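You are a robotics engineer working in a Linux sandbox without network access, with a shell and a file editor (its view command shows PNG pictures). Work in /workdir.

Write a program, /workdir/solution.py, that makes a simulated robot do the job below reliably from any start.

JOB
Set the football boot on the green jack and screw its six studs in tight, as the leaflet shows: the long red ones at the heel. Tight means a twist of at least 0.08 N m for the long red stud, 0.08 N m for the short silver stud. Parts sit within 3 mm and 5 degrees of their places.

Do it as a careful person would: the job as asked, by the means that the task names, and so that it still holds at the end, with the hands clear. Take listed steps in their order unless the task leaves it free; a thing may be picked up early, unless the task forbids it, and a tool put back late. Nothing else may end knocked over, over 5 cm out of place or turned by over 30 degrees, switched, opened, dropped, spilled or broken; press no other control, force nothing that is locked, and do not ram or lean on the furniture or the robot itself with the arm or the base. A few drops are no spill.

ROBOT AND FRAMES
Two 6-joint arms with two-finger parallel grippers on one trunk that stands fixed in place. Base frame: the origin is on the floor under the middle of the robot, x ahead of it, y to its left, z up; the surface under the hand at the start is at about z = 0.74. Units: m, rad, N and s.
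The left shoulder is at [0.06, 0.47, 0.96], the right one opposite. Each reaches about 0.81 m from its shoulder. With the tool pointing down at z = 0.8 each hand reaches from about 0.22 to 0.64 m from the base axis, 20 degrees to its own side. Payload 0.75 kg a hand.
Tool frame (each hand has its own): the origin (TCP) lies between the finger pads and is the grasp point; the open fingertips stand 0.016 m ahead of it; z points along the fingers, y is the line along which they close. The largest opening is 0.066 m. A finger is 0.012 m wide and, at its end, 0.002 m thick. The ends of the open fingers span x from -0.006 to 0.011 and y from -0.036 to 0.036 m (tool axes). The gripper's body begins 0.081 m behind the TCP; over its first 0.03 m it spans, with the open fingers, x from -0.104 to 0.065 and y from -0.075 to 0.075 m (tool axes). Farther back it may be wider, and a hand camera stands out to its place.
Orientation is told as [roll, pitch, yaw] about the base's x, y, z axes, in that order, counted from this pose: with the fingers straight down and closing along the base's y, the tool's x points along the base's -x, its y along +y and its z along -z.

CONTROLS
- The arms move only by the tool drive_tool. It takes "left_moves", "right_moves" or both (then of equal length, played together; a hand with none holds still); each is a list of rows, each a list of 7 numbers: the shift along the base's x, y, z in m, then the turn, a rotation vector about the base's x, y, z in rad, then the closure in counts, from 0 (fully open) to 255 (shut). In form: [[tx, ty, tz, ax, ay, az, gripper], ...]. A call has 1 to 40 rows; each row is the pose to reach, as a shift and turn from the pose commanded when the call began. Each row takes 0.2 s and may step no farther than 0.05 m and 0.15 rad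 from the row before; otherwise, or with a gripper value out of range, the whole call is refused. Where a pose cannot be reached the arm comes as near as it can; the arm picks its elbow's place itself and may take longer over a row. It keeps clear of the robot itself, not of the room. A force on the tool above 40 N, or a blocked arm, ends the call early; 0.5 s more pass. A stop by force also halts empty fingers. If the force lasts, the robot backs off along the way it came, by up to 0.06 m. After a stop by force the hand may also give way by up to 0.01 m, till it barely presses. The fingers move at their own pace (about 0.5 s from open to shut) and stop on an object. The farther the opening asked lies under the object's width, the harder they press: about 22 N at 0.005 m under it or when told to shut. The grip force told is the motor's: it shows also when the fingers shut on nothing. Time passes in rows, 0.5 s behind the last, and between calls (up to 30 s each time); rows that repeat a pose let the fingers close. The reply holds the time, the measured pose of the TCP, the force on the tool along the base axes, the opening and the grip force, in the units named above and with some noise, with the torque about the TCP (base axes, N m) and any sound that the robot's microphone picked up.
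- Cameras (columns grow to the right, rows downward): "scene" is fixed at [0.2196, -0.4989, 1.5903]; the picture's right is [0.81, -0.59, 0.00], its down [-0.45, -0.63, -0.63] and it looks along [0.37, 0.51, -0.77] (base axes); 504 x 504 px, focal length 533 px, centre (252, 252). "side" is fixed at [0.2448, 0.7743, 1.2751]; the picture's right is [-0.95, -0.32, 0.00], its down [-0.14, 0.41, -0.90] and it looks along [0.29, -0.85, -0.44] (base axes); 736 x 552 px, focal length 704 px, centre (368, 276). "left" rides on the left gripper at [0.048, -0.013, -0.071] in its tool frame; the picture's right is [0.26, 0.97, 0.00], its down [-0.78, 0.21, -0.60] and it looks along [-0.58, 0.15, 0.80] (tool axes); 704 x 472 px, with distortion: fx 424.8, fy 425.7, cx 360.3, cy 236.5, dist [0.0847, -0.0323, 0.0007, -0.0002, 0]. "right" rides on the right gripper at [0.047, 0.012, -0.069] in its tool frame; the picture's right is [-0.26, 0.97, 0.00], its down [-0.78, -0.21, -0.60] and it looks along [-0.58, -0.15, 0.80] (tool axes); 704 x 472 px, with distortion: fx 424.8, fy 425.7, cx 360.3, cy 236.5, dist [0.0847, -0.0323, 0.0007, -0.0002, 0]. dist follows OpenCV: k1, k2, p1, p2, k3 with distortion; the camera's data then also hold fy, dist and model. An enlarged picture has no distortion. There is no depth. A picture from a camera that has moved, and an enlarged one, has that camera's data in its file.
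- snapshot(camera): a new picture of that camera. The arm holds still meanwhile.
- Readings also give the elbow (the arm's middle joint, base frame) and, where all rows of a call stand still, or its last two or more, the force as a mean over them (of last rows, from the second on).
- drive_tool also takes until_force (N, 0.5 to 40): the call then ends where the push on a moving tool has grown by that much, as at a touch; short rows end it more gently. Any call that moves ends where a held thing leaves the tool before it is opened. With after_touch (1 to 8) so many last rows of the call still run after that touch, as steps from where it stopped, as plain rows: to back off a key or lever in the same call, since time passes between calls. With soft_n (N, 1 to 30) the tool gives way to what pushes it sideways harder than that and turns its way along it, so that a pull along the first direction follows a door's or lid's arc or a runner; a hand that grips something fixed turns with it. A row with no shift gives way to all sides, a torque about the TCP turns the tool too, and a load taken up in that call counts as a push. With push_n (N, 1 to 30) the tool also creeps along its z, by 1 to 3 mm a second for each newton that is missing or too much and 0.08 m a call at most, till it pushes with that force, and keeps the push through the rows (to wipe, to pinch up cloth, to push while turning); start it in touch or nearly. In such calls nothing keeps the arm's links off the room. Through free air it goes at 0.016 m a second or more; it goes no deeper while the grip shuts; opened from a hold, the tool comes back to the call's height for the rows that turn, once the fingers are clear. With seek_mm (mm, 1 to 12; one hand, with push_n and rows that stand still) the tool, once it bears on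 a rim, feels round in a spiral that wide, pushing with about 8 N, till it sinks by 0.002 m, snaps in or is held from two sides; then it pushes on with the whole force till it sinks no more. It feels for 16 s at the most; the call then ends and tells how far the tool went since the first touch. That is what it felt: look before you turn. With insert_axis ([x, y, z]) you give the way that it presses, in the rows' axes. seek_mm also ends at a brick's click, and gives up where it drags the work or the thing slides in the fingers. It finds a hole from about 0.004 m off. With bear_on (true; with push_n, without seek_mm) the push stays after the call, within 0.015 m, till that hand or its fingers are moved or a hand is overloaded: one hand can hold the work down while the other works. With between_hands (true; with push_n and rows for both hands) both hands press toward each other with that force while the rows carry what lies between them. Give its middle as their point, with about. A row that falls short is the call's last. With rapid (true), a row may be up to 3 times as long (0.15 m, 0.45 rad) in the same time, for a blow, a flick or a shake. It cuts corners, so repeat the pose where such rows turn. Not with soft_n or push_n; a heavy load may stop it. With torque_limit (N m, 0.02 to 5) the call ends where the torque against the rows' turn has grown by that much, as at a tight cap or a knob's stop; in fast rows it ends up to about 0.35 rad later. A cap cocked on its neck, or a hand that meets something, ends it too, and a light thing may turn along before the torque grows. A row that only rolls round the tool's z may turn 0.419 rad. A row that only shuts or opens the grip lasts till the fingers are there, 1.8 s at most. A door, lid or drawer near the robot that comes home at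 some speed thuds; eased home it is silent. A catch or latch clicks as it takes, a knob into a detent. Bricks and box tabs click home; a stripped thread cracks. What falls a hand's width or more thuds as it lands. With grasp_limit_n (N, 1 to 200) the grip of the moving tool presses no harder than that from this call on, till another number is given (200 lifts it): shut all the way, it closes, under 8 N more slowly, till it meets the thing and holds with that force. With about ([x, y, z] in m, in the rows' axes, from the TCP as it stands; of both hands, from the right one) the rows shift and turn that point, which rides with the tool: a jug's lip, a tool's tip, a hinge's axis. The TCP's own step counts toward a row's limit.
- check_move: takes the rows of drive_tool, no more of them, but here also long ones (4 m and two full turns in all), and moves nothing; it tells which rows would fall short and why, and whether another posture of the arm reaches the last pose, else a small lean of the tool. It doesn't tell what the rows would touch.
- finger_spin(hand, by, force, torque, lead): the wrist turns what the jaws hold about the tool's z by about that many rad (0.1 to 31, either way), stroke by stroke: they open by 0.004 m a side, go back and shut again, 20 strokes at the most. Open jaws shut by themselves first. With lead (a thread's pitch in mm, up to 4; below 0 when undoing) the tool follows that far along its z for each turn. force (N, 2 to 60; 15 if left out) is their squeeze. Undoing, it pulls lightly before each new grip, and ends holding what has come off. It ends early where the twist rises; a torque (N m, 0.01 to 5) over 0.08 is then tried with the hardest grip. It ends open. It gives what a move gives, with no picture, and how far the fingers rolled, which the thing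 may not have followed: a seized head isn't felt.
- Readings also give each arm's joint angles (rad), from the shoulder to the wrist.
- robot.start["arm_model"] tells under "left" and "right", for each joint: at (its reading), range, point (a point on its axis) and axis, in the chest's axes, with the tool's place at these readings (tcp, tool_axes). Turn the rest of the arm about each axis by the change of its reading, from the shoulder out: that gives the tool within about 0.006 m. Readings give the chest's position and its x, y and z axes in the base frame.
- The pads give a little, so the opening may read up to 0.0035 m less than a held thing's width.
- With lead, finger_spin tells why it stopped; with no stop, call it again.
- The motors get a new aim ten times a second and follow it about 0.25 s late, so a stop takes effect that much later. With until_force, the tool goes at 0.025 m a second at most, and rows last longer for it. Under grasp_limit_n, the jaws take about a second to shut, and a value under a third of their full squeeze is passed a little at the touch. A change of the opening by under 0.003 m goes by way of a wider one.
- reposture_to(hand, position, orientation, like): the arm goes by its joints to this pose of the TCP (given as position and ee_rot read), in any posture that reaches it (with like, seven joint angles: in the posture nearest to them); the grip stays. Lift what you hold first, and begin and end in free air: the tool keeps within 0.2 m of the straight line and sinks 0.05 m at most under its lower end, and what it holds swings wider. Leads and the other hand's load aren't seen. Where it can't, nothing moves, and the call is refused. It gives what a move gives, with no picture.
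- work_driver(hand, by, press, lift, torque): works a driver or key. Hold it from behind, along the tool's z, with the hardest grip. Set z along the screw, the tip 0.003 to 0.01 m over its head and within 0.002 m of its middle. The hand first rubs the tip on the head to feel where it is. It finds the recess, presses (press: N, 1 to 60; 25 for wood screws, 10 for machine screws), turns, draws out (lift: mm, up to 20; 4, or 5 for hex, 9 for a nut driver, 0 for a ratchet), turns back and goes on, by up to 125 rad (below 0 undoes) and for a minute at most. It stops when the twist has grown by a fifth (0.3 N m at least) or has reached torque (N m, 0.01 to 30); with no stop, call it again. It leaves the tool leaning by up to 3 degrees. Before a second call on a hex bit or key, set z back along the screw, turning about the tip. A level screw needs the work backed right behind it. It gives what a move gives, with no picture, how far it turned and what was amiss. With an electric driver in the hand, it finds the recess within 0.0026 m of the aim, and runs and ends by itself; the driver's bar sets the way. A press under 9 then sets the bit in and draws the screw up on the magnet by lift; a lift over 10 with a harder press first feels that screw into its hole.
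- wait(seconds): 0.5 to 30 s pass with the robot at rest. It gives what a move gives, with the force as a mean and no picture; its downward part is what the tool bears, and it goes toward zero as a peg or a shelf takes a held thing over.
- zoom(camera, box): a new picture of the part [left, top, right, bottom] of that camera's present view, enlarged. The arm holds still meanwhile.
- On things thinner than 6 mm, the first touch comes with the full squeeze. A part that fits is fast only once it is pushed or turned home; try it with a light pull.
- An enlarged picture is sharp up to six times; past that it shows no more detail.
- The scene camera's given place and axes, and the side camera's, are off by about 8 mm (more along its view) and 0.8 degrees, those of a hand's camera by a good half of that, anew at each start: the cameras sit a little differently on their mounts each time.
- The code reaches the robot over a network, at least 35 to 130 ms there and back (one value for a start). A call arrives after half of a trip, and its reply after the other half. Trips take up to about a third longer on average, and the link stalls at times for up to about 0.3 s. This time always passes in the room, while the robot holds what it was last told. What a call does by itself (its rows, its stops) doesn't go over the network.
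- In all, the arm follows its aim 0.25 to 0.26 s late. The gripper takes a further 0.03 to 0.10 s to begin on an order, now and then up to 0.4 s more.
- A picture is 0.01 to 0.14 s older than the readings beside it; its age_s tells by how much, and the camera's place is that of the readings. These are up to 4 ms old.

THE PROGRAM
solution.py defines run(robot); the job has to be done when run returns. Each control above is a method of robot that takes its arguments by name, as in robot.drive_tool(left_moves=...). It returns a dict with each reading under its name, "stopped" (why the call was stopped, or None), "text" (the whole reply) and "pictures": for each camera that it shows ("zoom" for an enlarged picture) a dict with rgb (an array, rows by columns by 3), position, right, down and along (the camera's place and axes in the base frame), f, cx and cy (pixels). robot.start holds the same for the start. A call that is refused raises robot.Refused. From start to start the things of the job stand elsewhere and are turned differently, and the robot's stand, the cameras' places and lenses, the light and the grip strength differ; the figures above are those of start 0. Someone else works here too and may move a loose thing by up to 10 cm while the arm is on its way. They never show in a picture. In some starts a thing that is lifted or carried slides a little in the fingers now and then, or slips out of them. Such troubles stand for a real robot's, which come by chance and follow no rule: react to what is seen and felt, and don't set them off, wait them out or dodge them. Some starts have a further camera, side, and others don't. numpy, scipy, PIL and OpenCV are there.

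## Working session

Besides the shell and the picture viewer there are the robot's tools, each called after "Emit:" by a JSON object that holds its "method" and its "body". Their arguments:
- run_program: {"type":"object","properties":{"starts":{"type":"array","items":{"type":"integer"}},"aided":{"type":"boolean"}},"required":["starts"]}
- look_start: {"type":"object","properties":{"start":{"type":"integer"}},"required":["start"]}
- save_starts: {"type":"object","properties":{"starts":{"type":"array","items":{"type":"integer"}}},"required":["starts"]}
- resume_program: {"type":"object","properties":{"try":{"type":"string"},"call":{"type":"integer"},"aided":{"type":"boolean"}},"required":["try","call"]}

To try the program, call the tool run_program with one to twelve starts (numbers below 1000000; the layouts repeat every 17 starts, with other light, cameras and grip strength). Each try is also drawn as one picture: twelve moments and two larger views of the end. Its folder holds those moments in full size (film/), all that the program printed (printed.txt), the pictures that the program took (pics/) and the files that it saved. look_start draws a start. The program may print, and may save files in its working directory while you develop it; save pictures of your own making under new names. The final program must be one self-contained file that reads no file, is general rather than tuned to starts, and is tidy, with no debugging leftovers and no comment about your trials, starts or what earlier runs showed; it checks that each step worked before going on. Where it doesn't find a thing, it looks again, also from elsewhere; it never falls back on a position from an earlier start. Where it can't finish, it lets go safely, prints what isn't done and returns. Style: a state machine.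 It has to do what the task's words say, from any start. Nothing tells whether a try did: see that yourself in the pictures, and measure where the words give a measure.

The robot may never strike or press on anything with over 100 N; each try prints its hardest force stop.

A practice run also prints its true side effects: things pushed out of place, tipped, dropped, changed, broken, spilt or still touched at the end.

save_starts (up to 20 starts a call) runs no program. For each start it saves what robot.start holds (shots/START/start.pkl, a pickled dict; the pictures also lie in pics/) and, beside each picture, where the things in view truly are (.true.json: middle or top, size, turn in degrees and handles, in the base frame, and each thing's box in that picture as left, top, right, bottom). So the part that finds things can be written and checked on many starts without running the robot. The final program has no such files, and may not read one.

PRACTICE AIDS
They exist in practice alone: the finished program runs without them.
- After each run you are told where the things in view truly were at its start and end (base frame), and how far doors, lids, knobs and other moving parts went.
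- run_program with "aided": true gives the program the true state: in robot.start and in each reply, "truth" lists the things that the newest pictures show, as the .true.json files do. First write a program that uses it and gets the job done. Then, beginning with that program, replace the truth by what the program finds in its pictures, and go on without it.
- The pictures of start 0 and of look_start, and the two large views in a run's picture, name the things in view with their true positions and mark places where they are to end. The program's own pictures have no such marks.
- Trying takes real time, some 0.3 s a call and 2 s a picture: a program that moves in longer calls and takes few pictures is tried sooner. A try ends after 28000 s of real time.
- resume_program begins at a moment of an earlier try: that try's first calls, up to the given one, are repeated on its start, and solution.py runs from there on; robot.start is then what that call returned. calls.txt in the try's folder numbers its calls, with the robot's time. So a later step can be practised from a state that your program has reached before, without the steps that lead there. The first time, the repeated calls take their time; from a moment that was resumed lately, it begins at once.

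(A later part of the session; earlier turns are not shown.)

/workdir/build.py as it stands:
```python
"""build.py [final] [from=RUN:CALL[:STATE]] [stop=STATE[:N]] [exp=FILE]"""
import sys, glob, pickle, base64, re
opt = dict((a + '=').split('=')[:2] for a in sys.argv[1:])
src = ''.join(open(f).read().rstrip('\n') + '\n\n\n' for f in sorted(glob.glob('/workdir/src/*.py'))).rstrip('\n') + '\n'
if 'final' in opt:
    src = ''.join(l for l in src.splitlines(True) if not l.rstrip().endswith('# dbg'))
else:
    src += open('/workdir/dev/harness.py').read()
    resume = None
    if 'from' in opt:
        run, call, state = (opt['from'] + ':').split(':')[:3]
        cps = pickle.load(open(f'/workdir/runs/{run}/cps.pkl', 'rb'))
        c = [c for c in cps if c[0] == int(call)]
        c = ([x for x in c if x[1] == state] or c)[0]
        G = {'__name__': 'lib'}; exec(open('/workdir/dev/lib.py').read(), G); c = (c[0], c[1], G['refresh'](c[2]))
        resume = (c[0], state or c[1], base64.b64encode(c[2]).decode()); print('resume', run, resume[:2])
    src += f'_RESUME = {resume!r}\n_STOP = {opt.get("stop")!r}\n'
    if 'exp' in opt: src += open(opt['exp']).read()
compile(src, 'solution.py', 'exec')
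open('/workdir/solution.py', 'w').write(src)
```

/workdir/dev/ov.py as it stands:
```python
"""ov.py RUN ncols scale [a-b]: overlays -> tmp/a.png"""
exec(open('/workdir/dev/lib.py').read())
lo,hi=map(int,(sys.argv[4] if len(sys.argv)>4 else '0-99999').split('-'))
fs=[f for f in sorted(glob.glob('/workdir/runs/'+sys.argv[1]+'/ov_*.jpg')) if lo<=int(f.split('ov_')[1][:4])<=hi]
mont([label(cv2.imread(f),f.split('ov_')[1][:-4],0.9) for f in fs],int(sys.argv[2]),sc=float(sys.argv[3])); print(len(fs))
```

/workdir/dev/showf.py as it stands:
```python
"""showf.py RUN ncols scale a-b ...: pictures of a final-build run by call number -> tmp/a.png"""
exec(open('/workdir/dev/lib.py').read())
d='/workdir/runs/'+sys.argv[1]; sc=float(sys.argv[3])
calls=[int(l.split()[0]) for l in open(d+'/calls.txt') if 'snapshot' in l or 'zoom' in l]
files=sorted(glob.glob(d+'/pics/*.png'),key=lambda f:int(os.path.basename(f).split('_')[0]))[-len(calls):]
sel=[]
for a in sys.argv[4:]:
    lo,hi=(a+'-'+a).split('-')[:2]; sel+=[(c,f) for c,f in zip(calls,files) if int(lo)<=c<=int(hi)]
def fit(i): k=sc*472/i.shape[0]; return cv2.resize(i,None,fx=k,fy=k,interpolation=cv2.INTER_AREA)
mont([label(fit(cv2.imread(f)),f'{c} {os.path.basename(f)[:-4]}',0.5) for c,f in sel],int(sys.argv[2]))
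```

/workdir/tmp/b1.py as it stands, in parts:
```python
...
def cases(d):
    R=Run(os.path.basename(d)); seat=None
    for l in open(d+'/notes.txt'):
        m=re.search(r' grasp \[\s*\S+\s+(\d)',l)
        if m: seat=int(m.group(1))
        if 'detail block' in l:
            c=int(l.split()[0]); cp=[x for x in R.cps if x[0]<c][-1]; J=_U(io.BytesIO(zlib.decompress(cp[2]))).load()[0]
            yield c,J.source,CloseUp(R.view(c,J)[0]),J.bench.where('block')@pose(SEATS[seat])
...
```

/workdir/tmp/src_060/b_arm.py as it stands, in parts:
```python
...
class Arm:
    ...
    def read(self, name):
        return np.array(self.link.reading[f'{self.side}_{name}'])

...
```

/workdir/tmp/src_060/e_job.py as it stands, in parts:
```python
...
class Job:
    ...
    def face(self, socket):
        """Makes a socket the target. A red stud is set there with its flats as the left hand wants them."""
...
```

Emit:
{"method": "run_program", "body": {"starts": [552609,204145,621922,243215,903855,358892,328496,359279,897428,773959,32575,543341]}}

```text
start 552609: the program ran to its end; ended at 2881 s after 1250 calls; force stops 0; side effects: none; picture: runs/061_start552609/film.png
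truly, at the start (base frame, m): football boot middle [0.612, 0.259, 0.816], turned -167.0 degrees; long red stud middle [0.511, -0.374, 0.767], turned -78.0 degrees; long red stud middle [0.54, -0.266, 0.767], turned -78.0 degrees; short silver stud middle [0.491, -0.276, 0.764], turned -78.0 degrees; short silver stud middle [0.501, -0.325, 0.764], turned -78.0 degrees; short silver stud middle [0.55, -0.315, 0.764], turned -78.0 degrees; short silver stud middle [0.56, -0.364, 0.764], turned -78.0 degrees; stud block middle [0.525, -0.32, 0.75], turned -78.0 degrees; carrying board middle [0.612, 0.259, 0.787], turned -167.0 degrees
truly, at the end (base frame, m): football boot middle [0.559, -0.019, 0.844], turned 180.0 degrees; long red stud middle [0.539, 0.067, 0.904], turned 169.0 degrees; long red stud middle [0.58, 0.067, 0.904], turned -129.0 degrees; short silver stud middle [0.536, -0.047, 0.902], turned -169.0 degrees; short silver stud middle [0.581, -0.096, 0.902], turned -175.0 degrees; short silver stud middle [0.533, -0.096, 0.902], turned -172.0 degrees; short silver stud middle [0.586, -0.047, 0.902], turned -172.0 degrees; stud block middle [0.524, -0.32, 0.75], turned -79.0 degrees; carrying board middle [0.614, 0.259, 0.787], turned -167.0 degrees
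feel_for_pin: the pin does not enter the last
feel_for_pin: the pin does not enter the last
inspect_boot: the boot has rolled on the jack
inspect_boot: the boot has rolled on the jack
Done: the boot is on the jack, with six tight studs.

start 204145: the program ran to its end; ended at 3004 s after 1248 calls; force stops 0; side effects: none; picture: runs/061_start204145/film.png
truly, at the start (base frame, m): football boot middle [0.533, 0.267, 0.816], turned 169.0 degrees; long red stud middle [0.512, -0.346, 0.767], turned -90.0 degrees; long red stud middle [0.563, -0.246, 0.767], turned -90.0 degrees; short silver stud middle [0.513, -0.246, 0.764], turned -90.0 degrees; short silver stud middle [0.512, -0.296, 0.764], turned -90.0 degrees; short silver stud middle [0.562, -0.296, 0.764], turned -90.0 degrees; short silver stud middle [0.562, -0.346, 0.764], turned -90.0 degrees; stud block middle [0.537, -0.296, 0.75], turned -90.0 degrees; carrying board middle [0.533, 0.267, 0.787], turned 169.0 degrees
truly, at the end (base frame, m): football boot middle [0.559, -0.02, 0.844], turned 180.0 degrees; long red stud middle [0.581, 0.066, 0.904], turned -128.0 degrees; long red stud middle [0.54, 0.067, 0.904], turned 170.0 degrees; short silver stud middle [0.581, -0.097, 0.902], turned -175.0 degrees; short silver stud middle [0.536, -0.047, 0.902], turned -169.0 degrees; short silver stud middle [0.533, -0.097, 0.902], turned -173.0 degrees; short silver stud middle [0.586, -0.047, 0.902], turned -172.0 degrees; stud block middle [0.536, -0.296, 0.75], turned -91.0 degrees; carrying board middle [0.533, 0.267, 0.787], turned 169.0 degrees
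feel_for_pin: the pin does not enter the last
inspect_boot: the boot has rolled on the jack
check_stud: the stud is not seen in its socket
inspect_boot: the boot has rolled on the jack
Done: the boot is on the jack, with six tight studs.

start 621922: the program ran to its end; ended at 2939 s after 1230 calls; force stops 0; side effects: none; picture: runs/061_start621922/film.png
truly, at the start (base frame, m): football boot middle [0.478, 0.231, 0.816], turned 164.0 degrees; long red stud middle [0.533, -0.376, 0.767], turned -80.0 degrees; long red stud middle [0.565, -0.269, 0.767], turned -80.0 degrees; short silver stud middle [0.516, -0.278, 0.764], turned -80.0 degrees; short silver stud middle [0.524, -0.327, 0.764], turned -80.0 degrees; short silver stud middle [0.574, -0.318, 0.764], turned -80.0 degrees; short silver stud middle [0.582, -0.367, 0.764], turned -80.0 degrees; stud block middle [0.549, -0.323, 0.75], turned -80.0 degrees; carrying board middle [0.478, 0.231, 0.787], turned 164.0 degrees
truly, at the end (base frame, m): football boot middle [0.559, -0.02, 0.844], turned 180.0 degrees; long red stud middle [0.58, 0.067, 0.904], turned -127.0 degrees; long red stud middle [0.539, 0.067, 0.904], turned 169.0 degrees; short silver stud middle [0.536, -0.047, 0.902], turned -168.0 degrees; short silver stud middle [0.582, -0.096, 0.902], turned -174.0 degrees; short silver stud middle [0.534, -0.096, 0.902], turned -171.0 degrees; short silver stud middle [0.586, -0.047, 0.902], turned -171.0 degrees; carrying board middle [0.48, 0.228, 0.787], turned 163.0 degrees; stud block middle [0.549, -0.323, 0.75], turned -80.0 degrees
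lift_boot: stopped in row 8 (left hand): the held thing left the tool
inspect_boot: the boot has rolled on the jack
Done: the boot is on the jack, with six tight studs.

start 243215: the program ran to its end; ended at 2860 s after 1177 calls; force stops 0; side effects: none; picture: runs/061_start243215/film.png
truly, at the start (base frame, m): football boot middle [0.604, 0.317, 0.816], turned -170.0 degrees; long red stud middle [0.543, -0.358, 0.767], turned -109.0 degrees; long red stud middle [0.623, -0.28, 0.767], turned -109.0 degrees; short silver stud middle [0.576, -0.264, 0.764], turned -109.0 degrees; short silver stud middle [0.56, -0.311, 0.764], turned -109.0 degrees; short silver stud middle [0.607, -0.327, 0.764], turned -109.0 degrees; short silver stud middle [0.591, -0.374, 0.764], turned -109.0 degrees; stud block middle [0.583, -0.319, 0.75], turned -109.0 degrees
truly, at the end (base frame, m): football boot middle [0.559, -0.02, 0.844], turned 180.0 degrees; long red stud middle [0.58, 0.067, 0.904], turned -126.0 degrees; long red stud middle [0.553, 0.095, 0.901], turned 36.0 degrees; short silver stud middle [0.536, -0.047, 0.902], turned -168.0 degrees; short silver stud middle [0.582, -0.096, 0.902], turned -174.0 degrees; short silver stud middle [0.534, -0.096, 0.902], turned -172.0 degrees; short silver stud middle [0.586, -0.047, 0.902], turned -172.0 degrees; stud block middle [0.582, -0.319, 0.75], turned -109.0 degrees; carrying board middle [0.604, 0.317, 0.787], turned -170.0 degrees
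inspect_boot: the boot has rolled on the jack
inspect_boot: the boot has rolled on the jack
set_stud: the right hand cannot reach [0.536 0.064 0.93 ]
carry_stud: the right hand cannot reach [0.536 0.063 0.935]
carry_stud: the right hand cannot reach [0.536 0.064 0.935]
carry_stud: the right hand cannot reach [0.536 0.064 0.935]
carry_stud: the right hand cannot reach [0.536 0.064 0.935]
carry_stud: the right hand cannot reach [0.536 0.064 0.935]
carry_stud: the right hand cannot reach [0.536 0.064 0.935]
carry_stud: the right hand cannot reach [0.536 0.063 0.935]
find_block: the block is not seen
find_block: the right hand finds no place to look from
Not done: no tight stud at the near heel.

start 903855: the program ran to its end; ended at 2817 s after 1210 calls; force stops 0; side effects: none; picture: runs/061_start903855/film.png
truly, at the start (base frame, m): football boot middle [0.499, 0.256, 0.816], turned 146.0 degrees; long red stud middle [0.576, -0.362, 0.767], turned -64.0 degrees; long red stud middle [0.577, -0.251, 0.767], turned -64.0 degrees; short silver stud middle [0.532, -0.272, 0.764], turned -64.0 degrees; short silver stud middle [0.554, -0.317, 0.764], turned -64.0 degrees; short silver stud middle [0.599, -0.296, 0.764], turned -64.0 degrees; short silver stud middle [0.621, -0.341, 0.764], turned -64.0 degrees; stud block middle [0.577, -0.306, 0.75], turned -64.0 degrees; carrying board middle [0.499, 0.256, 0.787], turned 146.0 degrees
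truly, at the end (base frame, m): football boot middle [0.56, -0.02, 0.844], turned 180.0 degrees; long red stud middle [0.581, 0.067, 0.904], turned -128.0 degrees; long red stud middle [0.54, 0.067, 0.904], turned 170.0 degrees; short silver stud middle [0.536, -0.047, 0.902], turned -168.0 degrees; short silver stud middle [0.582, -0.097, 0.902], turned -174.0 degrees; short silver stud middle [0.534, -0.096, 0.902], turned -172.0 degrees; short silver stud middle [0.586, -0.047, 0.902], turned -171.0 degrees; carrying board middle [0.499, 0.256, 0.787], turned 146.0 degrees; stud block middle [0.577, -0.306, 0.75], turned -64.0 degrees
inspect_boot: the boot has rolled on the jack
Done: the boot is on the jack, with six tight studs.

start 358892: the program ran to its end; ended at 3329 s after 1446 calls; force stops 0; side effects: none; picture: runs/061_start358892/film.png
truly, at the start (base frame, m): football boot middle [0.602, 0.336, 0.816], turned -164.0 degrees; long red stud middle [0.455, -0.283, 0.767], turned -124.0 degrees; long red stud middle [0.552, -0.228, 0.767], turned -124.0 degrees; short silver stud middle [0.511, -0.2, 0.764], turned -124.0 degrees; short silver stud middle [0.483, -0.242, 0.764], turned -124.0 degrees; short silver stud middle [0.524, -0.27, 0.764], turned -124.0 degrees; short silver stud middle [0.497, -0.311, 0.764], turned -124.0 degrees; stud block middle [0.504, -0.256, 0.75], turned -124.0 degrees; carrying board middle [0.602, 0.336, 0.787], turned -164.0 degrees
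truly, at the end (base frame, m): football boot middle [0.61, 0.03, 0.844], turned 180.0 degrees; long red stud middle [0.59, 0.117, 0.904], turned 175.0 degrees; long red stud middle [0.631, 0.117, 0.904], turned 178.0 degrees; short silver stud middle [0.586, 0.003, 0.902], turned 124.0 degrees; short silver stud middle [0.583, -0.046, 0.902], turned 128.0 degrees; short silver stud middle [0.631, -0.047, 0.902], turned 119.0 degrees; short silver stud middle [0.636, 0.003, 0.902], turned 121.0 degrees; stud block middle [0.498, -0.258, 0.75], turned -122.0 degrees; carrying board middle [0.602, 0.336, 0.787], turned -164.0 degrees
inspect_boot: the boot has rolled on the jack
check_stud: the stud does not show down on its socket
inspect_boot: the boot has rolled on the jack
check_stud: the stud does not show down on its socket
inspect_boot: the boot has rolled on the jack
check_stud: the stud does not show down on its socket
inspect_boot: the boot has rolled on the jack
check_stud: the stud does not show down on its socket
inspect_boot: the boot has rolled on the jack
Done: the boot is on the jack, with six tight studs.

start 328496: the program ran to its end; ended at 1255 s after 545 calls; force stops 0; side effects: none; picture: runs/061_start328496/film.png
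truly, at the start (base frame, m): football boot middle [0.602, 0.336, 0.816], turned -164.0 degrees; long red stud middle [0.455, -0.283, 0.767], turned -124.0 degrees; long red stud middle [0.552, -0.228, 0.767], turned -124.0 degrees; short silver stud middle [0.511, -0.2, 0.764], turned -124.0 degrees; short silver stud middle [0.483, -0.242, 0.764], turned -124.0 degrees; short silver stud middle [0.524, -0.27, 0.764], turned -124.0 degrees; short silver stud middle [0.497, -0.311, 0.764], turned -124.0 degrees; stud block middle [0.504, -0.256, 0.75], turned -124.0 degrees
truly, at the end (base frame, m): football boot middle [0.61, 0.03, 0.844], turned 177.0 degrees; long red stud middle [0.455, -0.283, 0.767], turned -124.0 degrees; long red stud middle [0.552, -0.228, 0.767], turned -124.0 degrees; short silver stud middle [0.511, -0.2, 0.764], turned -124.0 degrees; short silver stud middle [0.483, -0.242, 0.764], turned -124.0 degrees; short silver stud middle [0.633, -0.048, 0.9], turned 116.0 degrees; short silver stud middle [0.639, 0.001, 0.9], turned 119.0 degrees; stud block middle [0.504, -0.256, 0.75], turned -124.0 degrees; carrying board middle [0.602, 0.336, 0.787], turned -164.0 degrees
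inspect_boot: the boot has rolled on the jack
check_stud: the stud is not seen in its socket
inspect_boot: the boot has rolled on the jack
level_boot: the left hand cannot reach [0.603 0.124 0.964]
inspect_boot: the boot has rolled on the jack
check_stud: the stud is not seen in its socket
inspect_boot: the boot has rolled on the jack
check_stud: the stud is not seen in its socket
inspect_boot: the boot has rolled on the jack
level_boot: the left hand cannot reach [0.602 0.124 0.964]
inspect_boot: the boot has rolled on the jack
Not done: the boot is not set level on the jack; no tight stud at the far heel; no tight stud at the near heel; no tight stud at the near ball; no tight stud at the far toe; no tight stud at the near toe.

start 359279: the program ran to its end; ended at 2895 s after 1212 calls; force stops 0; side effects: none; picture: runs/061_start359279/film.png
truly, at the start (base frame, m): football boot middle [0.615, 0.272, 0.816], turned 162.0 degrees; long red stud middle [0.462, -0.308, 0.767], turned -79.0 degrees; long red stud middle [0.491, -0.2, 0.767], turned -79.0 degrees; short silver stud middle [0.442, -0.21, 0.764], turned -79.0 degrees; short silver stud middle [0.452, -0.259, 0.764], turned -79.0 degrees; short silver stud middle [0.501, -0.249, 0.764], turned -79.0 degrees; short silver stud middle [0.511, -0.298, 0.764], turned -79.0 degrees; stud block middle [0.477, -0.254, 0.75], turned -79.0 degrees; carrying board middle [0.615, 0.271, 0.787], turned 162.0 degrees
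truly, at the end (base frame, m): football boot middle [0.56, -0.02, 0.844], turned 180.0 degrees; long red stud middle [0.581, 0.067, 0.904], turned -129.0 degrees; long red stud middle [0.54, 0.067, 0.904], turned 170.0 degrees; short silver stud middle [0.536, -0.047, 0.902], turned -169.0 degrees; short silver stud middle [0.581, -0.097, 0.902], turned -174.0 degrees; short silver stud middle [0.533, -0.096, 0.902], turned -173.0 degrees; short silver stud middle [0.586, -0.047, 0.902], turned -171.0 degrees; stud block middle [0.476, -0.254, 0.75], turned -79.0 degrees; carrying board middle [0.606, 0.274, 0.787], turned 166.0 degrees
inspect_boot: the boot has rolled on the jack
inspect_boot: the boot has rolled on the jack
Done: the boot is on the jack, with six tight studs.

start 897428: the program ran to its end; ended at 2958 s after 1249 calls; force stops 0; side effects: none; picture: runs/061_start897428/film.png
truly, at the start (base frame, m): football boot middle [0.615, 0.268, 0.816], turned 175.0 degrees; long red stud middle [0.5, -0.368, 0.767], turned -118.0 degrees; long red stud middle [0.591, -0.302, 0.767], turned -118.0 degrees; short silver stud middle [0.547, -0.279, 0.764], turned -118.0 degrees; short silver stud middle [0.524, -0.323, 0.764], turned -118.0 degrees; short silver stud middle [0.568, -0.347, 0.764], turned -118.0 degrees; short silver stud middle [0.545, -0.391, 0.764], turned -118.0 degrees; stud block middle [0.546, -0.335, 0.75], turned -118.0 degrees
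truly, at the end (base frame, m): football boot middle [0.559, -0.02, 0.844], turned 180.0 degrees; long red stud middle [0.539, 0.067, 0.904], turned 110.0 degrees; long red stud middle [0.58, 0.067, 0.904], turned 173.0 degrees; short silver stud middle [0.534, -0.096, 0.902], turned 128.0 degrees; short silver stud middle [0.582, -0.096, 0.902], turned 125.0 degrees; short silver stud middle [0.536, -0.047, 0.902], turned 132.0 degrees; short silver stud middle [0.586, -0.047, 0.902], turned 128.0 degrees; stud block middle [0.544, -0.335, 0.75], turned -119.0 degrees; carrying board middle [0.612, 0.269, 0.787], turned 177.0 degrees
inspect_boot: the boot has rolled on the jack
inspect_boot: the boot has rolled on the jack
Done: the boot is on the jack, with six tight studs.

start 773959: the program ran to its end; ended at 2847 s after 1228 calls; force stops 0; side effects: none; picture: runs/061_start773959/film.png
truly, at the start (base frame, m): football boot middle [0.568, 0.277, 0.816], turned -147.0 degrees; long red stud middle [0.53, -0.338, 0.767], turned -119.0 degrees; long red stud middle [0.622, -0.274, 0.767], turned -119.0 degrees; short silver stud middle [0.579, -0.25, 0.764], turned -119.0 degrees; short silver stud middle [0.554, -0.294, 0.764], turned -119.0 degrees; short silver stud middle [0.598, -0.318, 0.764], turned -119.0 degrees; short silver stud middle [0.574, -0.362, 0.764], turned -119.0 degrees; stud block middle [0.576, -0.306, 0.75], turned -119.0 degrees
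truly, at the end (base frame, m): football boot middle [0.56, -0.02, 0.844], turned 179.0 degrees; long red stud middle [0.541, 0.067, 0.905], turned 109.0 degrees; long red stud middle [0.582, 0.066, 0.904], turned 170.0 degrees; short silver stud middle [0.582, -0.097, 0.901], turned 126.0 degrees; short silver stud middle [0.534, -0.096, 0.902], turned 128.0 degrees; short silver stud middle [0.536, -0.047, 0.902], turned 132.0 degrees; short silver stud middle [0.586, -0.047, 0.901], turned 129.0 degrees; carrying board middle [0.568, 0.277, 0.787], turned -147.0 degrees; stud block middle [0.576, -0.306, 0.75], turned -119.0 degrees
check_stud: the stud is not seen in its socket
inspect_boot: the boot has rolled on the jack
inspect_boot: the boot has rolled on the jack
Done: the boot is on the jack, with six tight studs.

start 32575: the program ran to its end; ended at 2887 s after 1235 calls; force stops 0; side effects: none; picture: runs/061_start32575/film.png
truly, at the start (base frame, m): football boot middle [0.534, 0.265, 0.816], turned -147.0 degrees; long red stud middle [0.44, -0.292, 0.767], turned -111.0 degrees; long red stud middle [0.522, -0.216, 0.767], turned -111.0 degrees; short silver stud middle [0.475, -0.198, 0.764], turned -111.0 degrees; short silver stud middle [0.458, -0.245, 0.764], turned -111.0 degrees; short silver stud middle [0.504, -0.263, 0.764], turned -111.0 degrees; short silver stud middle [0.487, -0.31, 0.764], turned -111.0 degrees; stud block middle [0.481, -0.254, 0.75], turned -111.0 degrees; carrying board middle [0.534, 0.265, 0.787], turned -147.0 degrees
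truly, at the end (base frame, m): football boot middle [0.56, -0.02, 0.844], turned 180.0 degrees; long red stud middle [0.581, 0.067, 0.904], turned 172.0 degrees; long red stud middle [0.54, 0.067, 0.904], turned 109.0 degrees; short silver stud middle [0.581, -0.097, 0.902], turned 127.0 degrees; short silver stud middle [0.533, -0.096, 0.902], turned -172.0 degrees; short silver stud middle [0.536, -0.047, 0.902], turned 118.0 degrees; short silver stud middle [0.586, -0.047, 0.902], turned 129.0 degrees; stud block middle [0.472, -0.26, 0.75], turned -108.0 degrees; carrying board middle [0.536, 0.265, 0.787], turned -147.0 degrees
inspect_boot: the boot has rolled on the jack
inspect_boot: the boot has rolled on the jack
Done: the boot is on the jack, with six tight studs.

start 543341: the program ran to its end; ended at 2803 s after 1210 calls; force stops 0; side effects: none; picture: runs/061_start543341/film.png
truly, at the start (base frame, m): football boot middle [0.538, 0.283, 0.816], turned -146.0 degrees; long red stud middle [0.427, -0.353, 0.767], turned -116.0 degrees; long red stud middle [0.516, -0.285, 0.767], turned -116.0 degrees; short silver stud middle [0.471, -0.263, 0.764], turned -116.0 degrees; short silver stud middle [0.449, -0.308, 0.764], turned -116.0 degrees; short silver stud middle [0.494, -0.33, 0.764], turned -116.0 degrees; short silver stud middle [0.472, -0.375, 0.764], turned -116.0 degrees; stud block middle [0.472, -0.319, 0.75], turned -116.0 degrees
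truly, at the end (base frame, m): football boot middle [0.56, -0.02, 0.844], turned 180.0 degrees; long red stud middle [0.54, 0.067, 0.904], turned 110.0 degrees; long red stud middle [0.581, 0.067, 0.904], turned 171.0 degrees; short silver stud middle [0.581, -0.097, 0.902], turned 125.0 degrees; short silver stud middle [0.533, -0.096, 0.902], turned 127.0 degrees; short silver stud middle [0.536, -0.047, 0.902], turned 131.0 degrees; short silver stud middle [0.586, -0.047, 0.902], turned 128.0 degrees; stud block middle [0.471, -0.319, 0.75], turned -116.0 degrees; carrying board middle [0.539, 0.283, 0.787], turned -146.0 degrees
Done: the boot is on the jack, with six tight studs.
```

```bash
cd /workdir; awk '{printf "%s:%s ", $1, substr($4,1,1)}' runs/061_start243215/calls.txt | tr ' ' '\n' | grep -E ":(z|s)" | tail -50 | tr '\n' ' '; echo; python dev/showf.py 061_start243215 5 0.45 1020-1230
```

```text
749:z 774:z 815:z 819:s 822:s 825:z 827:z 839:z 840:z 846:z 847:z 850:z 851:z 859:z 861:z 865:z 874:z 875:z 880:z 881:z 886:z 927:z 968:z 997:z 1035:z 1039:s 1042:s 1045:z 1048:z 1060:z 1061:z 1067:z 1068:z 1074:s 1085:s 1096:s 1107:s 1118:s 1129:s 1140:s 1152:s 1155:s 1157:s 1159:s 1161:s 1165:s 1168:s 1170:s 1172:s 1174:s 
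```

View /workdir/tmp/a.png

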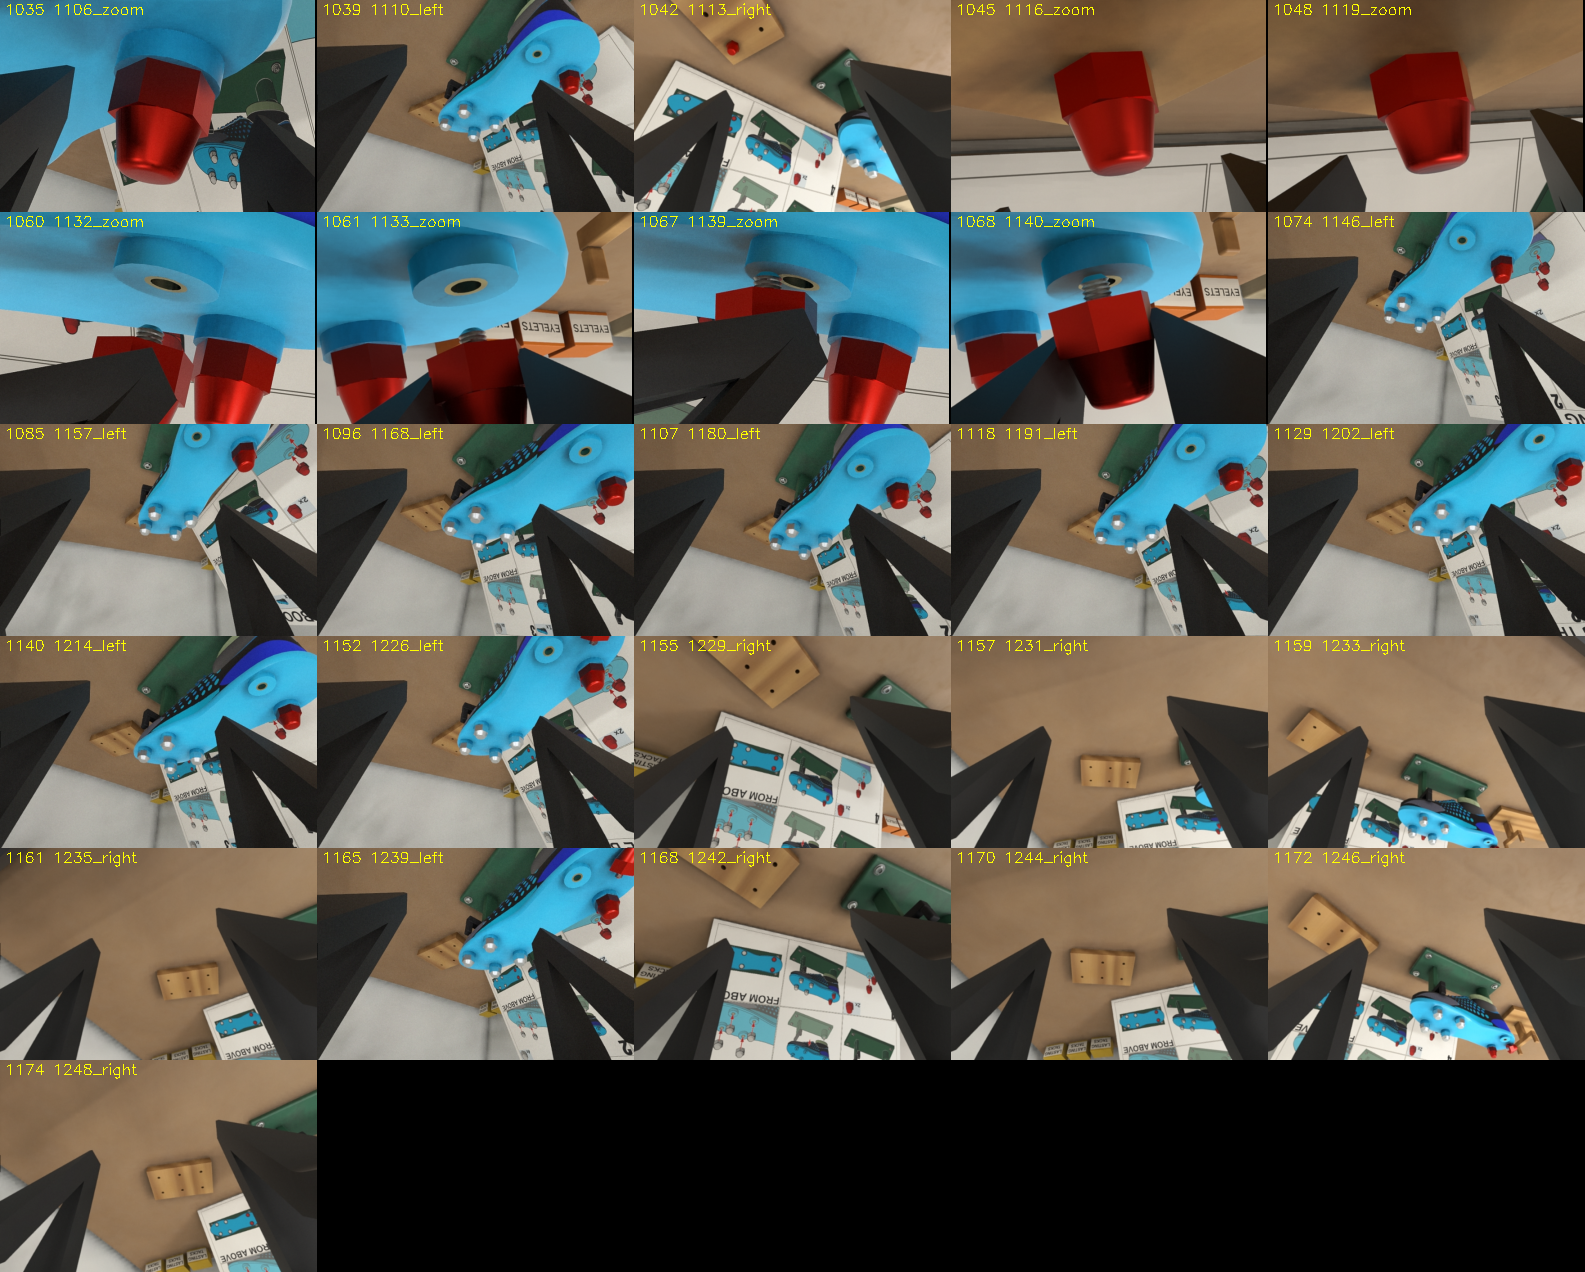

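```bash
cd /workdir && cat > dev/sets.py <<'E'
"""sets.py PREFIX..: statistics of set_stud"""
import sys,glob,re,collections,numpy as np
num=lambda s:[float(x) for x in re.findall(r'-?\d+\.?\d*(?:e-?\d+)?',s)]
S=collections.defaultdict(list); odd=[]
for p in sys.argv[1:]:
  for d in sorted(glob.glob(f'/workdir/runs/{p}*')):
    try: L=open(d+'/notes.txt').read().splitlines()
    except OSError: continue
    far=int(d.split('start')[1])%17==5; face=None
    for i,l in enumerate(L):
        if ' face ' in l: face=l.split('face ')[1]
        if '===== set_stud' in l and face:
            j=i+1
            while j<len(L) and '=====' not in L[j]: j+=1
            seq=[];n=0;last=None
            for m in L[i:j]:
                if ' arrived ' in m: n+=1; last=num(m.split('arrived')[1])[:3]
                if ' tip [' in m and 'tilt' in m:
                    v=num(m.split(' tip ')[1]); seq.append((n,last,v)); n=0
            f=face.split(); key=(far,f[0],f[1],f[2]); 
            S[key].append((float(f[6]),seq))
            if len(seq)>2: odd.append((d[14:],key,[(n,np.round(np.hypot(*a[:2]),1),a[2],v[:5]) for n,a,v in seq[1:]]))
for k,v in sorted(S.items()):
    print(k,len(v),'lean',sorted({x[0] for x in v}),'descents',dict(collections.Counter(len(x[1])-1 for x in v)),'arrivals',dict(sorted(collections.Counter(s[0] for x in v for s in x[1][1:]).items())),'max tilt %.1f'%max(np.hypot(*s[2][3:5]) for x in v for s in x[1]))
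for o in odd: print(str(o).replace('np.float64',''))
E
python dev/sets.py 046 047 052 059 | cut -c1-330; python build.py
```

```text
(False, 'left', '1', '0') 31 lean [42.0] descents {1: 31} arrivals {1: 18, 2: 8, 3: 4, 4: 1} max tilt 1.2
(False, 'right', 'red', '1') 63 lean [46.0, 48.0, 50.0, 52.0] descents {1: 61, 8: 1, 2: 1} arrivals {1: 27, 2: 17, 3: 5, 4: 22} max tilt 3.5
(False, 'right', 'silver', '2') 38 lean [42.0, 44.0, 46.0] descents {1: 36, 0: 1, 2: 1} arrivals {1: 17, 2: 10, 3: 2, 4: 9} max tilt 2.0
(False, 'right', 'silver', '3') 36 lean [42.0] descents {1: 36} arrivals {1: 17, 2: 11, 3: 5, 4: 3} max tilt 2.7
(False, 'right', 'silver', '4') 31 lean [42.0] descents {1: 31} arrivals {1: 20, 2: 3, 3: 6, 4: 2} max tilt 2.9
(False, 'right', 'silver', '5') 31 lean [42.0] descents {1: 31} arrivals {1: 17, 2: 5, 3: 3, 4: 6} max tilt 1.2
(True, 'left', '3', '0') 3 lean [52.0] descents {1: 3} arrivals {1: 1, 2: 1, 4: 1} max tilt 1.8
(True, 'left', '3', '1') 3 lean [52.0] descents {1: 3} arrivals {1: 2, 2: 1} max tilt 0.5
(True, 'right', 'red', '3') 6 lean [46.0] descents {1: 5, 3: 1} arrivals {1: 2, 2: 2, 3: 2, 4: 2} max tilt 0.5
(True, 'right', 'silver', '2') 3 lean [62.0] descents {1: 3} arrivals {1: 2, 3: 1} max tilt 0.3
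(True, 'right', 'silver', '3') 3 lean [52.0] descents {1: 3} arrivals {1: 2, 2: 1} max tilt 0.6
(True, 'right', 'silver', '4') 3 lean [54.0] descents {1: 3} arrivals {1: 1, 2: 1, 4: 1} max tilt 0.4
(True, 'right', 'silver', '5') 3 lean [42.0, 44.0] descents {1: 3} arrivals {1: 2, 4: 1} max tilt 0.6
('046_start5', (True, 'right', 'red', '3'), [(2, (0.2), 0.23, [0.82, 0.29, -1.26, -0.04, -0.25]), (1, (0.7), -0.21, [0.56, -1.06, -0.8, -0.19, -0.41]), (1, (0.7), -1.01, [0.66, -0.08, -3.04, -0.01, -0.28])])
('047_start65', (False, 'right', 'red', '1'), [(4, (4.2), -0.72, [4.06, -3.44, -0.37, -0.25, -0.98]), (4, (4.7), -1.46, [4.02, -2.47, 0.47, -0.19, -1.71]), (4, (3.7), -1.59, [2.93, -0.37, 2.3, 0.11, -1.82]), (4, (0.6), -1.05, [1.12, 0.45, 2.2, -0.03, -2.67]), (1, (0.6), 0.1, [0.56, 0.29, 1.39, 0.98, -1.79]), (1, (0.5), -0.93, [0
('047_start75', (False, 'right', 'silver', '2'), [(4, (1.1), 0.01, [2.6, 0.98, 1.4, -1.89, 0.61]), (4, (1.5), -0.57, [0.12, -0.23, -0.86, -0.1, 0.83])])
('052_start31000', (False, 'right', 'red', '1'), [(4, (0.4), 0.12, [-2.05, 2.45, -0.49, -0.14, -0.28]), (1, (0.6), 0.3, [-0.1, -0.06, -0.87, 0.7, 0.46])])
```

Emit:
{"method": "run_program", "body": {"starts": [243215,328496,358892,297624], "aided": true}}

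```text
start 243215: the program ran to its end; ended at 2796 s after 1179 calls; force stops 0; side effects: none; picture: runs/062_start243215/film.png
truly, at the start (base frame, m): football boot middle [0.604, 0.317, 0.816], turned -170.0 degrees; long red stud middle [0.543, -0.358, 0.767], turned -109.0 degrees; long red stud middle [0.623, -0.28, 0.767], turned -109.0 degrees; short silver stud middle [0.576, -0.264, 0.764], turned -109.0 degrees; short silver stud middle [0.56, -0.311, 0.764], turned -109.0 degrees; short silver stud middle [0.607, -0.327, 0.764], turned -109.0 degrees; short silver stud middle [0.591, -0.374, 0.764], turned -109.0 degrees; stud block middle [0.583, -0.319, 0.75], turned -109.0 degrees
truly, at the end (base frame, m): football boot middle [0.56, -0.019, 0.844], turned 180.0 degrees; long red stud middle [0.58, 0.067, 0.904], turned -128.0 degrees; long red stud middle [0.539, 0.067, 0.904], turned 170.0 degrees; short silver stud middle [0.582, -0.096, 0.902], turned 126.0 degrees; short silver stud middle [0.536, -0.047, 0.902], turned -168.0 degrees; short silver stud middle [0.534, -0.096, 0.902], turned -172.0 degrees; short silver stud middle [0.586, -0.047, 0.902], turned -171.0 degrees; stud block middle [0.583, -0.319, 0.75], turned -109.0 degrees; carrying board middle [0.604, 0.317, 0.787], turned -170.0 degrees
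Done: the boot is on the jack, with six tight studs.

start 328496: the program ran to its end; ended at 2998 s after 1271 calls; force stops 0; side effects: none; picture: runs/062_start328496/film.png
truly, at the start (base frame, m): football boot middle [0.602, 0.336, 0.816], turned -164.0 degrees; long red stud middle [0.455, -0.283, 0.767], turned -124.0 degrees; long red stud middle [0.552, -0.228, 0.767], turned -124.0 degrees; short silver stud middle [0.511, -0.2, 0.764], turned -124.0 degrees; short silver stud middle [0.483, -0.242, 0.764], turned -124.0 degrees; short silver stud middle [0.524, -0.27, 0.764], turned -124.0 degrees; short silver stud middle [0.497, -0.311, 0.764], turned -124.0 degrees; stud block middle [0.504, -0.256, 0.75], turned -124.0 degrees
truly, at the end (base frame, m): football boot middle [0.61, 0.03, 0.844], turned 180.0 degrees; long red stud middle [0.631, 0.117, 0.904], turned 178.0 degrees; long red stud middle [0.59, 0.117, 0.904], turned 176.0 degrees; short silver stud middle [0.586, 0.003, 0.902], turned 124.0 degrees; short silver stud middle [0.584, -0.046, 0.902], turned 129.0 degrees; short silver stud middle [0.632, -0.046, 0.902], turned 119.0 degrees; short silver stud middle [0.636, 0.003, 0.902], turned 123.0 degrees; stud block middle [0.503, -0.255, 0.75], turned -124.0 degrees; carrying board middle [0.602, 0.336, 0.787], turned -164.0 degrees
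inspect_boot: the boot has rolled on the jack
inspect_boot: the boot has rolled on the jack
Done: the boot is on the jack, with six tight studs.

start 358892: the program ran to its end; ended at 3260 s after 1424 calls; force stops 0; side effects: none; picture: runs/062_start358892/film.png
truly, at the start (base frame, m): football boot middle [0.602, 0.336, 0.816], turned -164.0 degrees; long red stud middle [0.455, -0.283, 0.767], turned -124.0 degrees; long red stud middle [0.552, -0.228, 0.767], turned -124.0 degrees; short silver stud middle [0.511, -0.2, 0.764], turned -124.0 degrees; short silver stud middle [0.483, -0.242, 0.764], turned -124.0 degrees; short silver stud middle [0.524, -0.27, 0.764], turned -124.0 degrees; short silver stud middle [0.497, -0.311, 0.764], turned -124.0 degrees; stud block middle [0.504, -0.256, 0.75], turned -124.0 degrees; carrying board middle [0.602, 0.336, 0.787], turned -164.0 degrees
truly, at the end (base frame, m): football boot middle [0.61, 0.03, 0.844], turned 180.0 degrees; long red stud middle [0.631, 0.117, 0.904], turned 177.0 degrees; long red stud middle [0.59, 0.117, 0.904], turned 176.0 degrees; short silver stud middle [0.586, 0.003, 0.902], turned 124.0 degrees; short silver stud middle [0.584, -0.046, 0.902], turned 128.0 degrees; short silver stud middle [0.632, -0.047, 0.902], turned 118.0 degrees; short silver stud middle [0.636, 0.003, 0.902], turned 121.0 degrees; stud block middle [0.504, -0.256, 0.75], turned -123.0 degrees; carrying board middle [0.607, 0.333, 0.787], turned -164.0 degrees
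lift_boot: stopped in row 9 (left hand): the held thing left the tool
feel_for_pin: the pin does not enter the last
feel_for_pin: the pin does not enter the last
inspect_boot: the boot has rolled on the jack
check_stud: the stud is not seen in its socket
inspect_boot: the boot has rolled on the jack
check_stud: the stud is not seen in its socket
inspect_boot: the boot has rolled on the jack
inspect_boot: the boot has rolled on the jack
Done: the boot is on the jack, with six tight studs.

start 297624: the program ran to its end; ended at 412 s after 175 calls; force stops 4, the hardest at 40 N; side effects: none; picture: runs/062_start297624/film.png
truly, at the start (base frame, m): football boot middle [0.602, 0.336, 0.816], turned -164.0 degrees; long red stud middle [0.455, -0.283, 0.767], turned -124.0 degrees; long red stud middle [0.552, -0.228, 0.767], turned -124.0 degrees; short silver stud middle [0.511, -0.2, 0.764], turned -124.0 degrees; short silver stud middle [0.483, -0.242, 0.764], turned -124.0 degrees; short silver stud middle [0.524, -0.27, 0.764], turned -124.0 degrees; short silver stud middle [0.497, -0.311, 0.764], turned -124.0 degrees; stud block middle [0.504, -0.256, 0.75], turned -124.0 degrees
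truly, at the end (base frame, m): football boot middle [0.61, 0.03, 0.844], turned 180.0 degrees; long red stud middle [0.455, -0.283, 0.767], turned -124.0 degrees; long red stud middle [0.552, -0.228, 0.767], turned -124.0 degrees; short silver stud middle [0.511, -0.2, 0.764], turned -124.0 degrees; short silver stud middle [0.483, -0.242, 0.764], turned -124.0 degrees; short silver stud middle [0.524, -0.27, 0.764], turned -124.0 degrees; short silver stud middle [0.636, 0.003, 0.906], turned -165.0 degrees; stud block middle [0.503, -0.256, 0.75], turned -124.0 degrees; carrying board middle [0.603, 0.336, 0.787], turned -164.0 degrees
set_stud: the stud is not seen over its socket
start_thread: the right hand cannot reach [ 0.63 -0.01  0.92]
recover_stud: stopped in row 6 (right hand): the force on the tool passed its limit at 40 N (the readings are from after the stop)
recover_stud: stopped in row 6 (right hand): the force on the tool passed its limit at 40 N (the readings are from after the stop)
recover_stud: stopped in row 6 (right hand): the force on the tool passed its limit at 40 N (the readings are from after the stop)
recover_stud: stopped in row 5 (right hand): the force on the tool passed its limit at 40 N (the readings are from after the stop)
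reach_for_stud: the stud is no longer where it was
reach_for_stud: the stud is no longer where it was
reach_for_stud: the stud is no longer where it was
reach_for_stud: the stud is no longer where it was
Not done: no tight stud at the far heel; no tight stud at the near heel; no tight stud at the far ball; no tight stud at the near ball; no tight stud at the far toe; no tight stud at the near toe.
```

```bash
cd /workdir; awk '/plan_studs/{p=1} p' runs/062_start297624/notes.txt | cut -c1-190 | head -110
```

```text
70 133s ===== plan_studs
70 133s ===== begin_step
70 133s face right silver 2 heading 62 lean 62 stroke 46
70 133s ===== find_block
76 145s spot block 6 [ 0.51 -0.25  0.76 -0.   -0.   -2.16]
78 148s sight block right 12 surprise 0.5 misfit 0.10 [ 0.24  0.19  1.02  0.14 -0.14  0.61]
80 152s sight block right 12 surprise 0.6 misfit 0.23 [-0.11  0.03  0.14 -0.44  0.14  1.4 ]
80 152s ===== reach_for_stud
80 152s grasp [1.94 5.   1.51] 1
83 159s detail block right score 0.37 surprise 0.5 [-0.24 -0.24]
83 159s stud turned 0.002429
84 163s arrived [1.45 0.2  0.37] allowance [1.16 0.16 0.29]
85 166s arrived [-0.79  0.68  0.21] allowance [0.77 0.5  0.4 ]
86 166s detail block right score 0.32 surprise 0.0 [0. 0.]
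86 166s stud turned -5.816e-08
87 170s arrived [-0.54  0.91  0.12] allowance [0.33 1.23 0.5 ]
88 171s face right silver 2 heading 62 lean 62 stroke 46
90 177s ===== carry_stud
95 193s arrived [-0.11 -1.09  1.09] allowance [0.25 0.36 1.37]
95 193s ===== set_stud
97 193s socket 0.51 [-0.24 -0.24]
97 193s socket 0.44 [-0.88  0.24]
97 193s stud [0.28 0.31] [ 1.    1.    1.    2.    0.03 -0.19]
97 193s tip [-0.52  1.55  3.83] tilt [2.96 5.46] in hand [7.68 0.74 4.73]
98 198s arrived [ 0.77 -0.25  0.68] allowance [0.86 0.15 1.91]
99 201s arrived [ 0.41 -0.33  0.36] allowance [ 1.07 -0.01  2.1 ]
102 204s socket 0.45 [ 0.08 -0.16]
102 204s socket 0.45 [ 8.24 -2.64]
102 204s stud [0.16 0.14] [ 0.    1.    0.   -1.   -0.13  0.06]
102 204s SETBACK the stud is not seen over its socket
102 204s [(' boot', 0.611, 0.03, 0.844, 180.0, 0), ('board', 0.603, 0.336, 0.787, -164.0, 0)]
102 204s [('s', 0.637, 0.003, 0.906, -148.0, 0)]
102 204s ===== recover_stud
106 220s ===== inspect_boot
108 224s roll 0.5 score 0.32 [10 10 11 13 14 19 26 31 30 23 22 21 19 17 15]
109 228s ===== carry_stud
114 246s arrived [-1.27  0.42 -1.46] allowance [0.05 0.33 0.93]
114 246s ===== set_stud
116 246s socket 0.54 [-0.72  0.  ]
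116 246s socket 0.43 [-1.67  0.64]
116 246s stud [0.27 0.31] [ 0.    0.    0.    0.   -0.06 -0.06]
116 246s tip [0.63 0.62 7.79] tilt [ 0.08 -0.05] in hand [8.07 1.79 5.56]
117 250s arrived [-0.    0.22  0.63] allowance [0.05 0.5  1.43]
120 253s socket 0.45 [-0.88 -0.24]
120 253s socket 0.45 [-1.92  0.08]
120 253s stud [0.28 0.31] [ 1.   -1.    0.    1.   -0.01  0.  ]
120 253s tip [ 0.13  0.   -0.86] tilt [ 0.09 -0.13] in hand [7.81 1.56 5.65]
122 260s ===== start_thread
122 260s SETBACK the right hand cannot reach [ 0.63 -0.01  0.92]
122 260s [(' boot', 0.61, 0.03, 0.844, 180.0, 0), ('board', 0.603, 0.336, 0.787, -164.0, 0)]
122 260s [('s', 0.637, 0.002, 0.906, -148.0, 0)]
122 260s ===== recover_stud
123 262s STOPPED stopped in row 6 (right hand): the force on the tool passed its limit at 40 N (the readings are from after the stop); the commanded pose is now the measured one
123 262s SETBACK stopped in row 6 (right hand): the force on the tool passed its limit at 40 N (the readings are from after the stop)
123 262s [(' boot', 0.609, 0.027, 0.847, -177.0, 7), ('board', 0.603, 0.336, 0.787, -164.0, 0)]
123 262s [('s', 0.63, -0.002, 0.911, -149.0, 7)]
123 262s ===== recover_stud
124 264s STOPPED stopped in row 6 (right hand): the force on the tool passed its limit at 40 N (the readings are from after the stop); the commanded pose is now the measured one
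124 264s SETBACK stopped in row 6 (right hand): the force on the tool passed its limit at 40 N (the readings are from after the stop)
124 264s [(' boot', 0.609, 0.026, 0.849, -176.0, 9), ('board', 0.603, 0.336, 0.787, -164.0, 0)]
124 264s [('s', 0.629, -0.004, 0.912, -150.0, 9)]
124 264s ===== recover_stud
125 265s STOPPED stopped in row 6 (right hand): the force on the tool passed its limit at 40 N (the readings are from after the stop); the commanded pose is now the measured one
125 265s SETBACK stopped in row 6 (right hand): the force on the tool passed its limit at 40 N (the readings are from after the stop)
125 265s [(' boot', 0.609, 0.024, 0.85, -175.0, 11), ('board', 0.603, 0.336, 0.787, -164.0, 0)]
125 265s [('s', 0.628, -0.007, 0.913, -150.0, 11)]
125 265s ===== recover_stud
126 267s STOPPED stopped in row 5 (right hand): the force on the tool passed its limit at 40 N (the readings are from after the stop); the commanded pose is now the measured one
126 267s SETBACK stopped in row 5 (right hand): the force on the tool passed its limit at 40 N (the readings are from after the stop)
126 267s [(' boot', 0.609, 0.03, 0.844, 180.0, 0), ('board', 0.603, 0.336, 0.787, -164.0, 0)]
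126 267s [('s', 0.635, 0.003, 0.906, -165.0, 0)]
126 267s ===== recover_stud
130 277s ===== inspect_boot
132 281s roll 0.5 score 0.34 [12 11 11 15 15 19 27 33 32 25 23 21 19 18 16]
133 286s ===== begin_step
133 286s face right silver 2 heading 62 lean 62 stroke 46
133 286s ===== find_block
135 290s sight block right 10 surprise 0.3 misfit 0.11 [-0.23 -0.2  -0.32 -0.03 -0.02 -4.28]
135 290s ===== reach_for_stud
135 290s grasp [1.94 5.   1.51] 1
138 298s detail block right score 0.10 surprise 5.6 [3.12 5.28]
138 298s SETBACK the stud is no longer where it was
138 298s [(' boot', 0.61, 0.03, 0.844, 180.0, 0), ('board', 0.603, 0.336, 0.787, -164.0, 0)]
138 298s [('s', 0.636, 0.003, 0.906, -165.0, 0)]
138 298s ===== recover_stud
141 310s ===== inspect_boot
143 315s roll 0.5 score 0.35 [10 10 10 12 11 16 25 33 32 26 19 17 16 15 10]
144 320s ===== begin_step
144 320s face right silver 2 heading 62 lean 62 stroke 46
144 320s ===== find_block
146 324s sight block right 10 surprise 0.3 misfit 0.24 [ 0.   -0.25 -0.08  0.01  0.12  0.73]
146 324s ===== reach_for_stud
146 324s grasp [1.94 5.   1.51] 1
149 331s detail block right score 0.10 surprise 5.6 [1.84 5.2 ]
149 331s SETBACK the stud is no longer where it was
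149 331s [(' boot', 0.61, 0.03, 0.844, 180.0, 0), ('board', 0.603, 0.336, 0.787, -164.0, 0)]
149 331s [('s', 0.636, 0.003, 0.906, -165.0, 0)]
149 331s ===== recover_stud
152 344s ===== inspect_boot
154 348s roll 0.5 score 0.34 [11 10 11 14 13 19 26 33 32 25 23 20 19 17 16]
155 353s ===== begin_step
155 353s face right silver 2 heading 62 lean 62 stroke 46
155 353s ===== find_block
157 356s sight block right 10 surprise 0.3 misfit 0.23 [-0.15 -0.25  0.07 -0.14 -0.02  0.34]
157 356s ===== reach_for_stud
157 356s grasp [1.94 5.   1.51] 1
160 364s detail block right score 0.10 surprise 10.0 [-6.32 -6.32]
160 364s SETBACK the stud is no longer where it was
160 364s [(' boot', 0.61, 0.03, 0.844, 180.0, 0), ('board', 0.603, 0.336, 0.787, -164.0, 0)]
160 364s [('s', 0.636, 0.003, 0.906, -165.0, 0)]
```

```bash
cd /workdir && python dev/ov.py 062_start297624 2 0.9 97-102
```

```text
4
```

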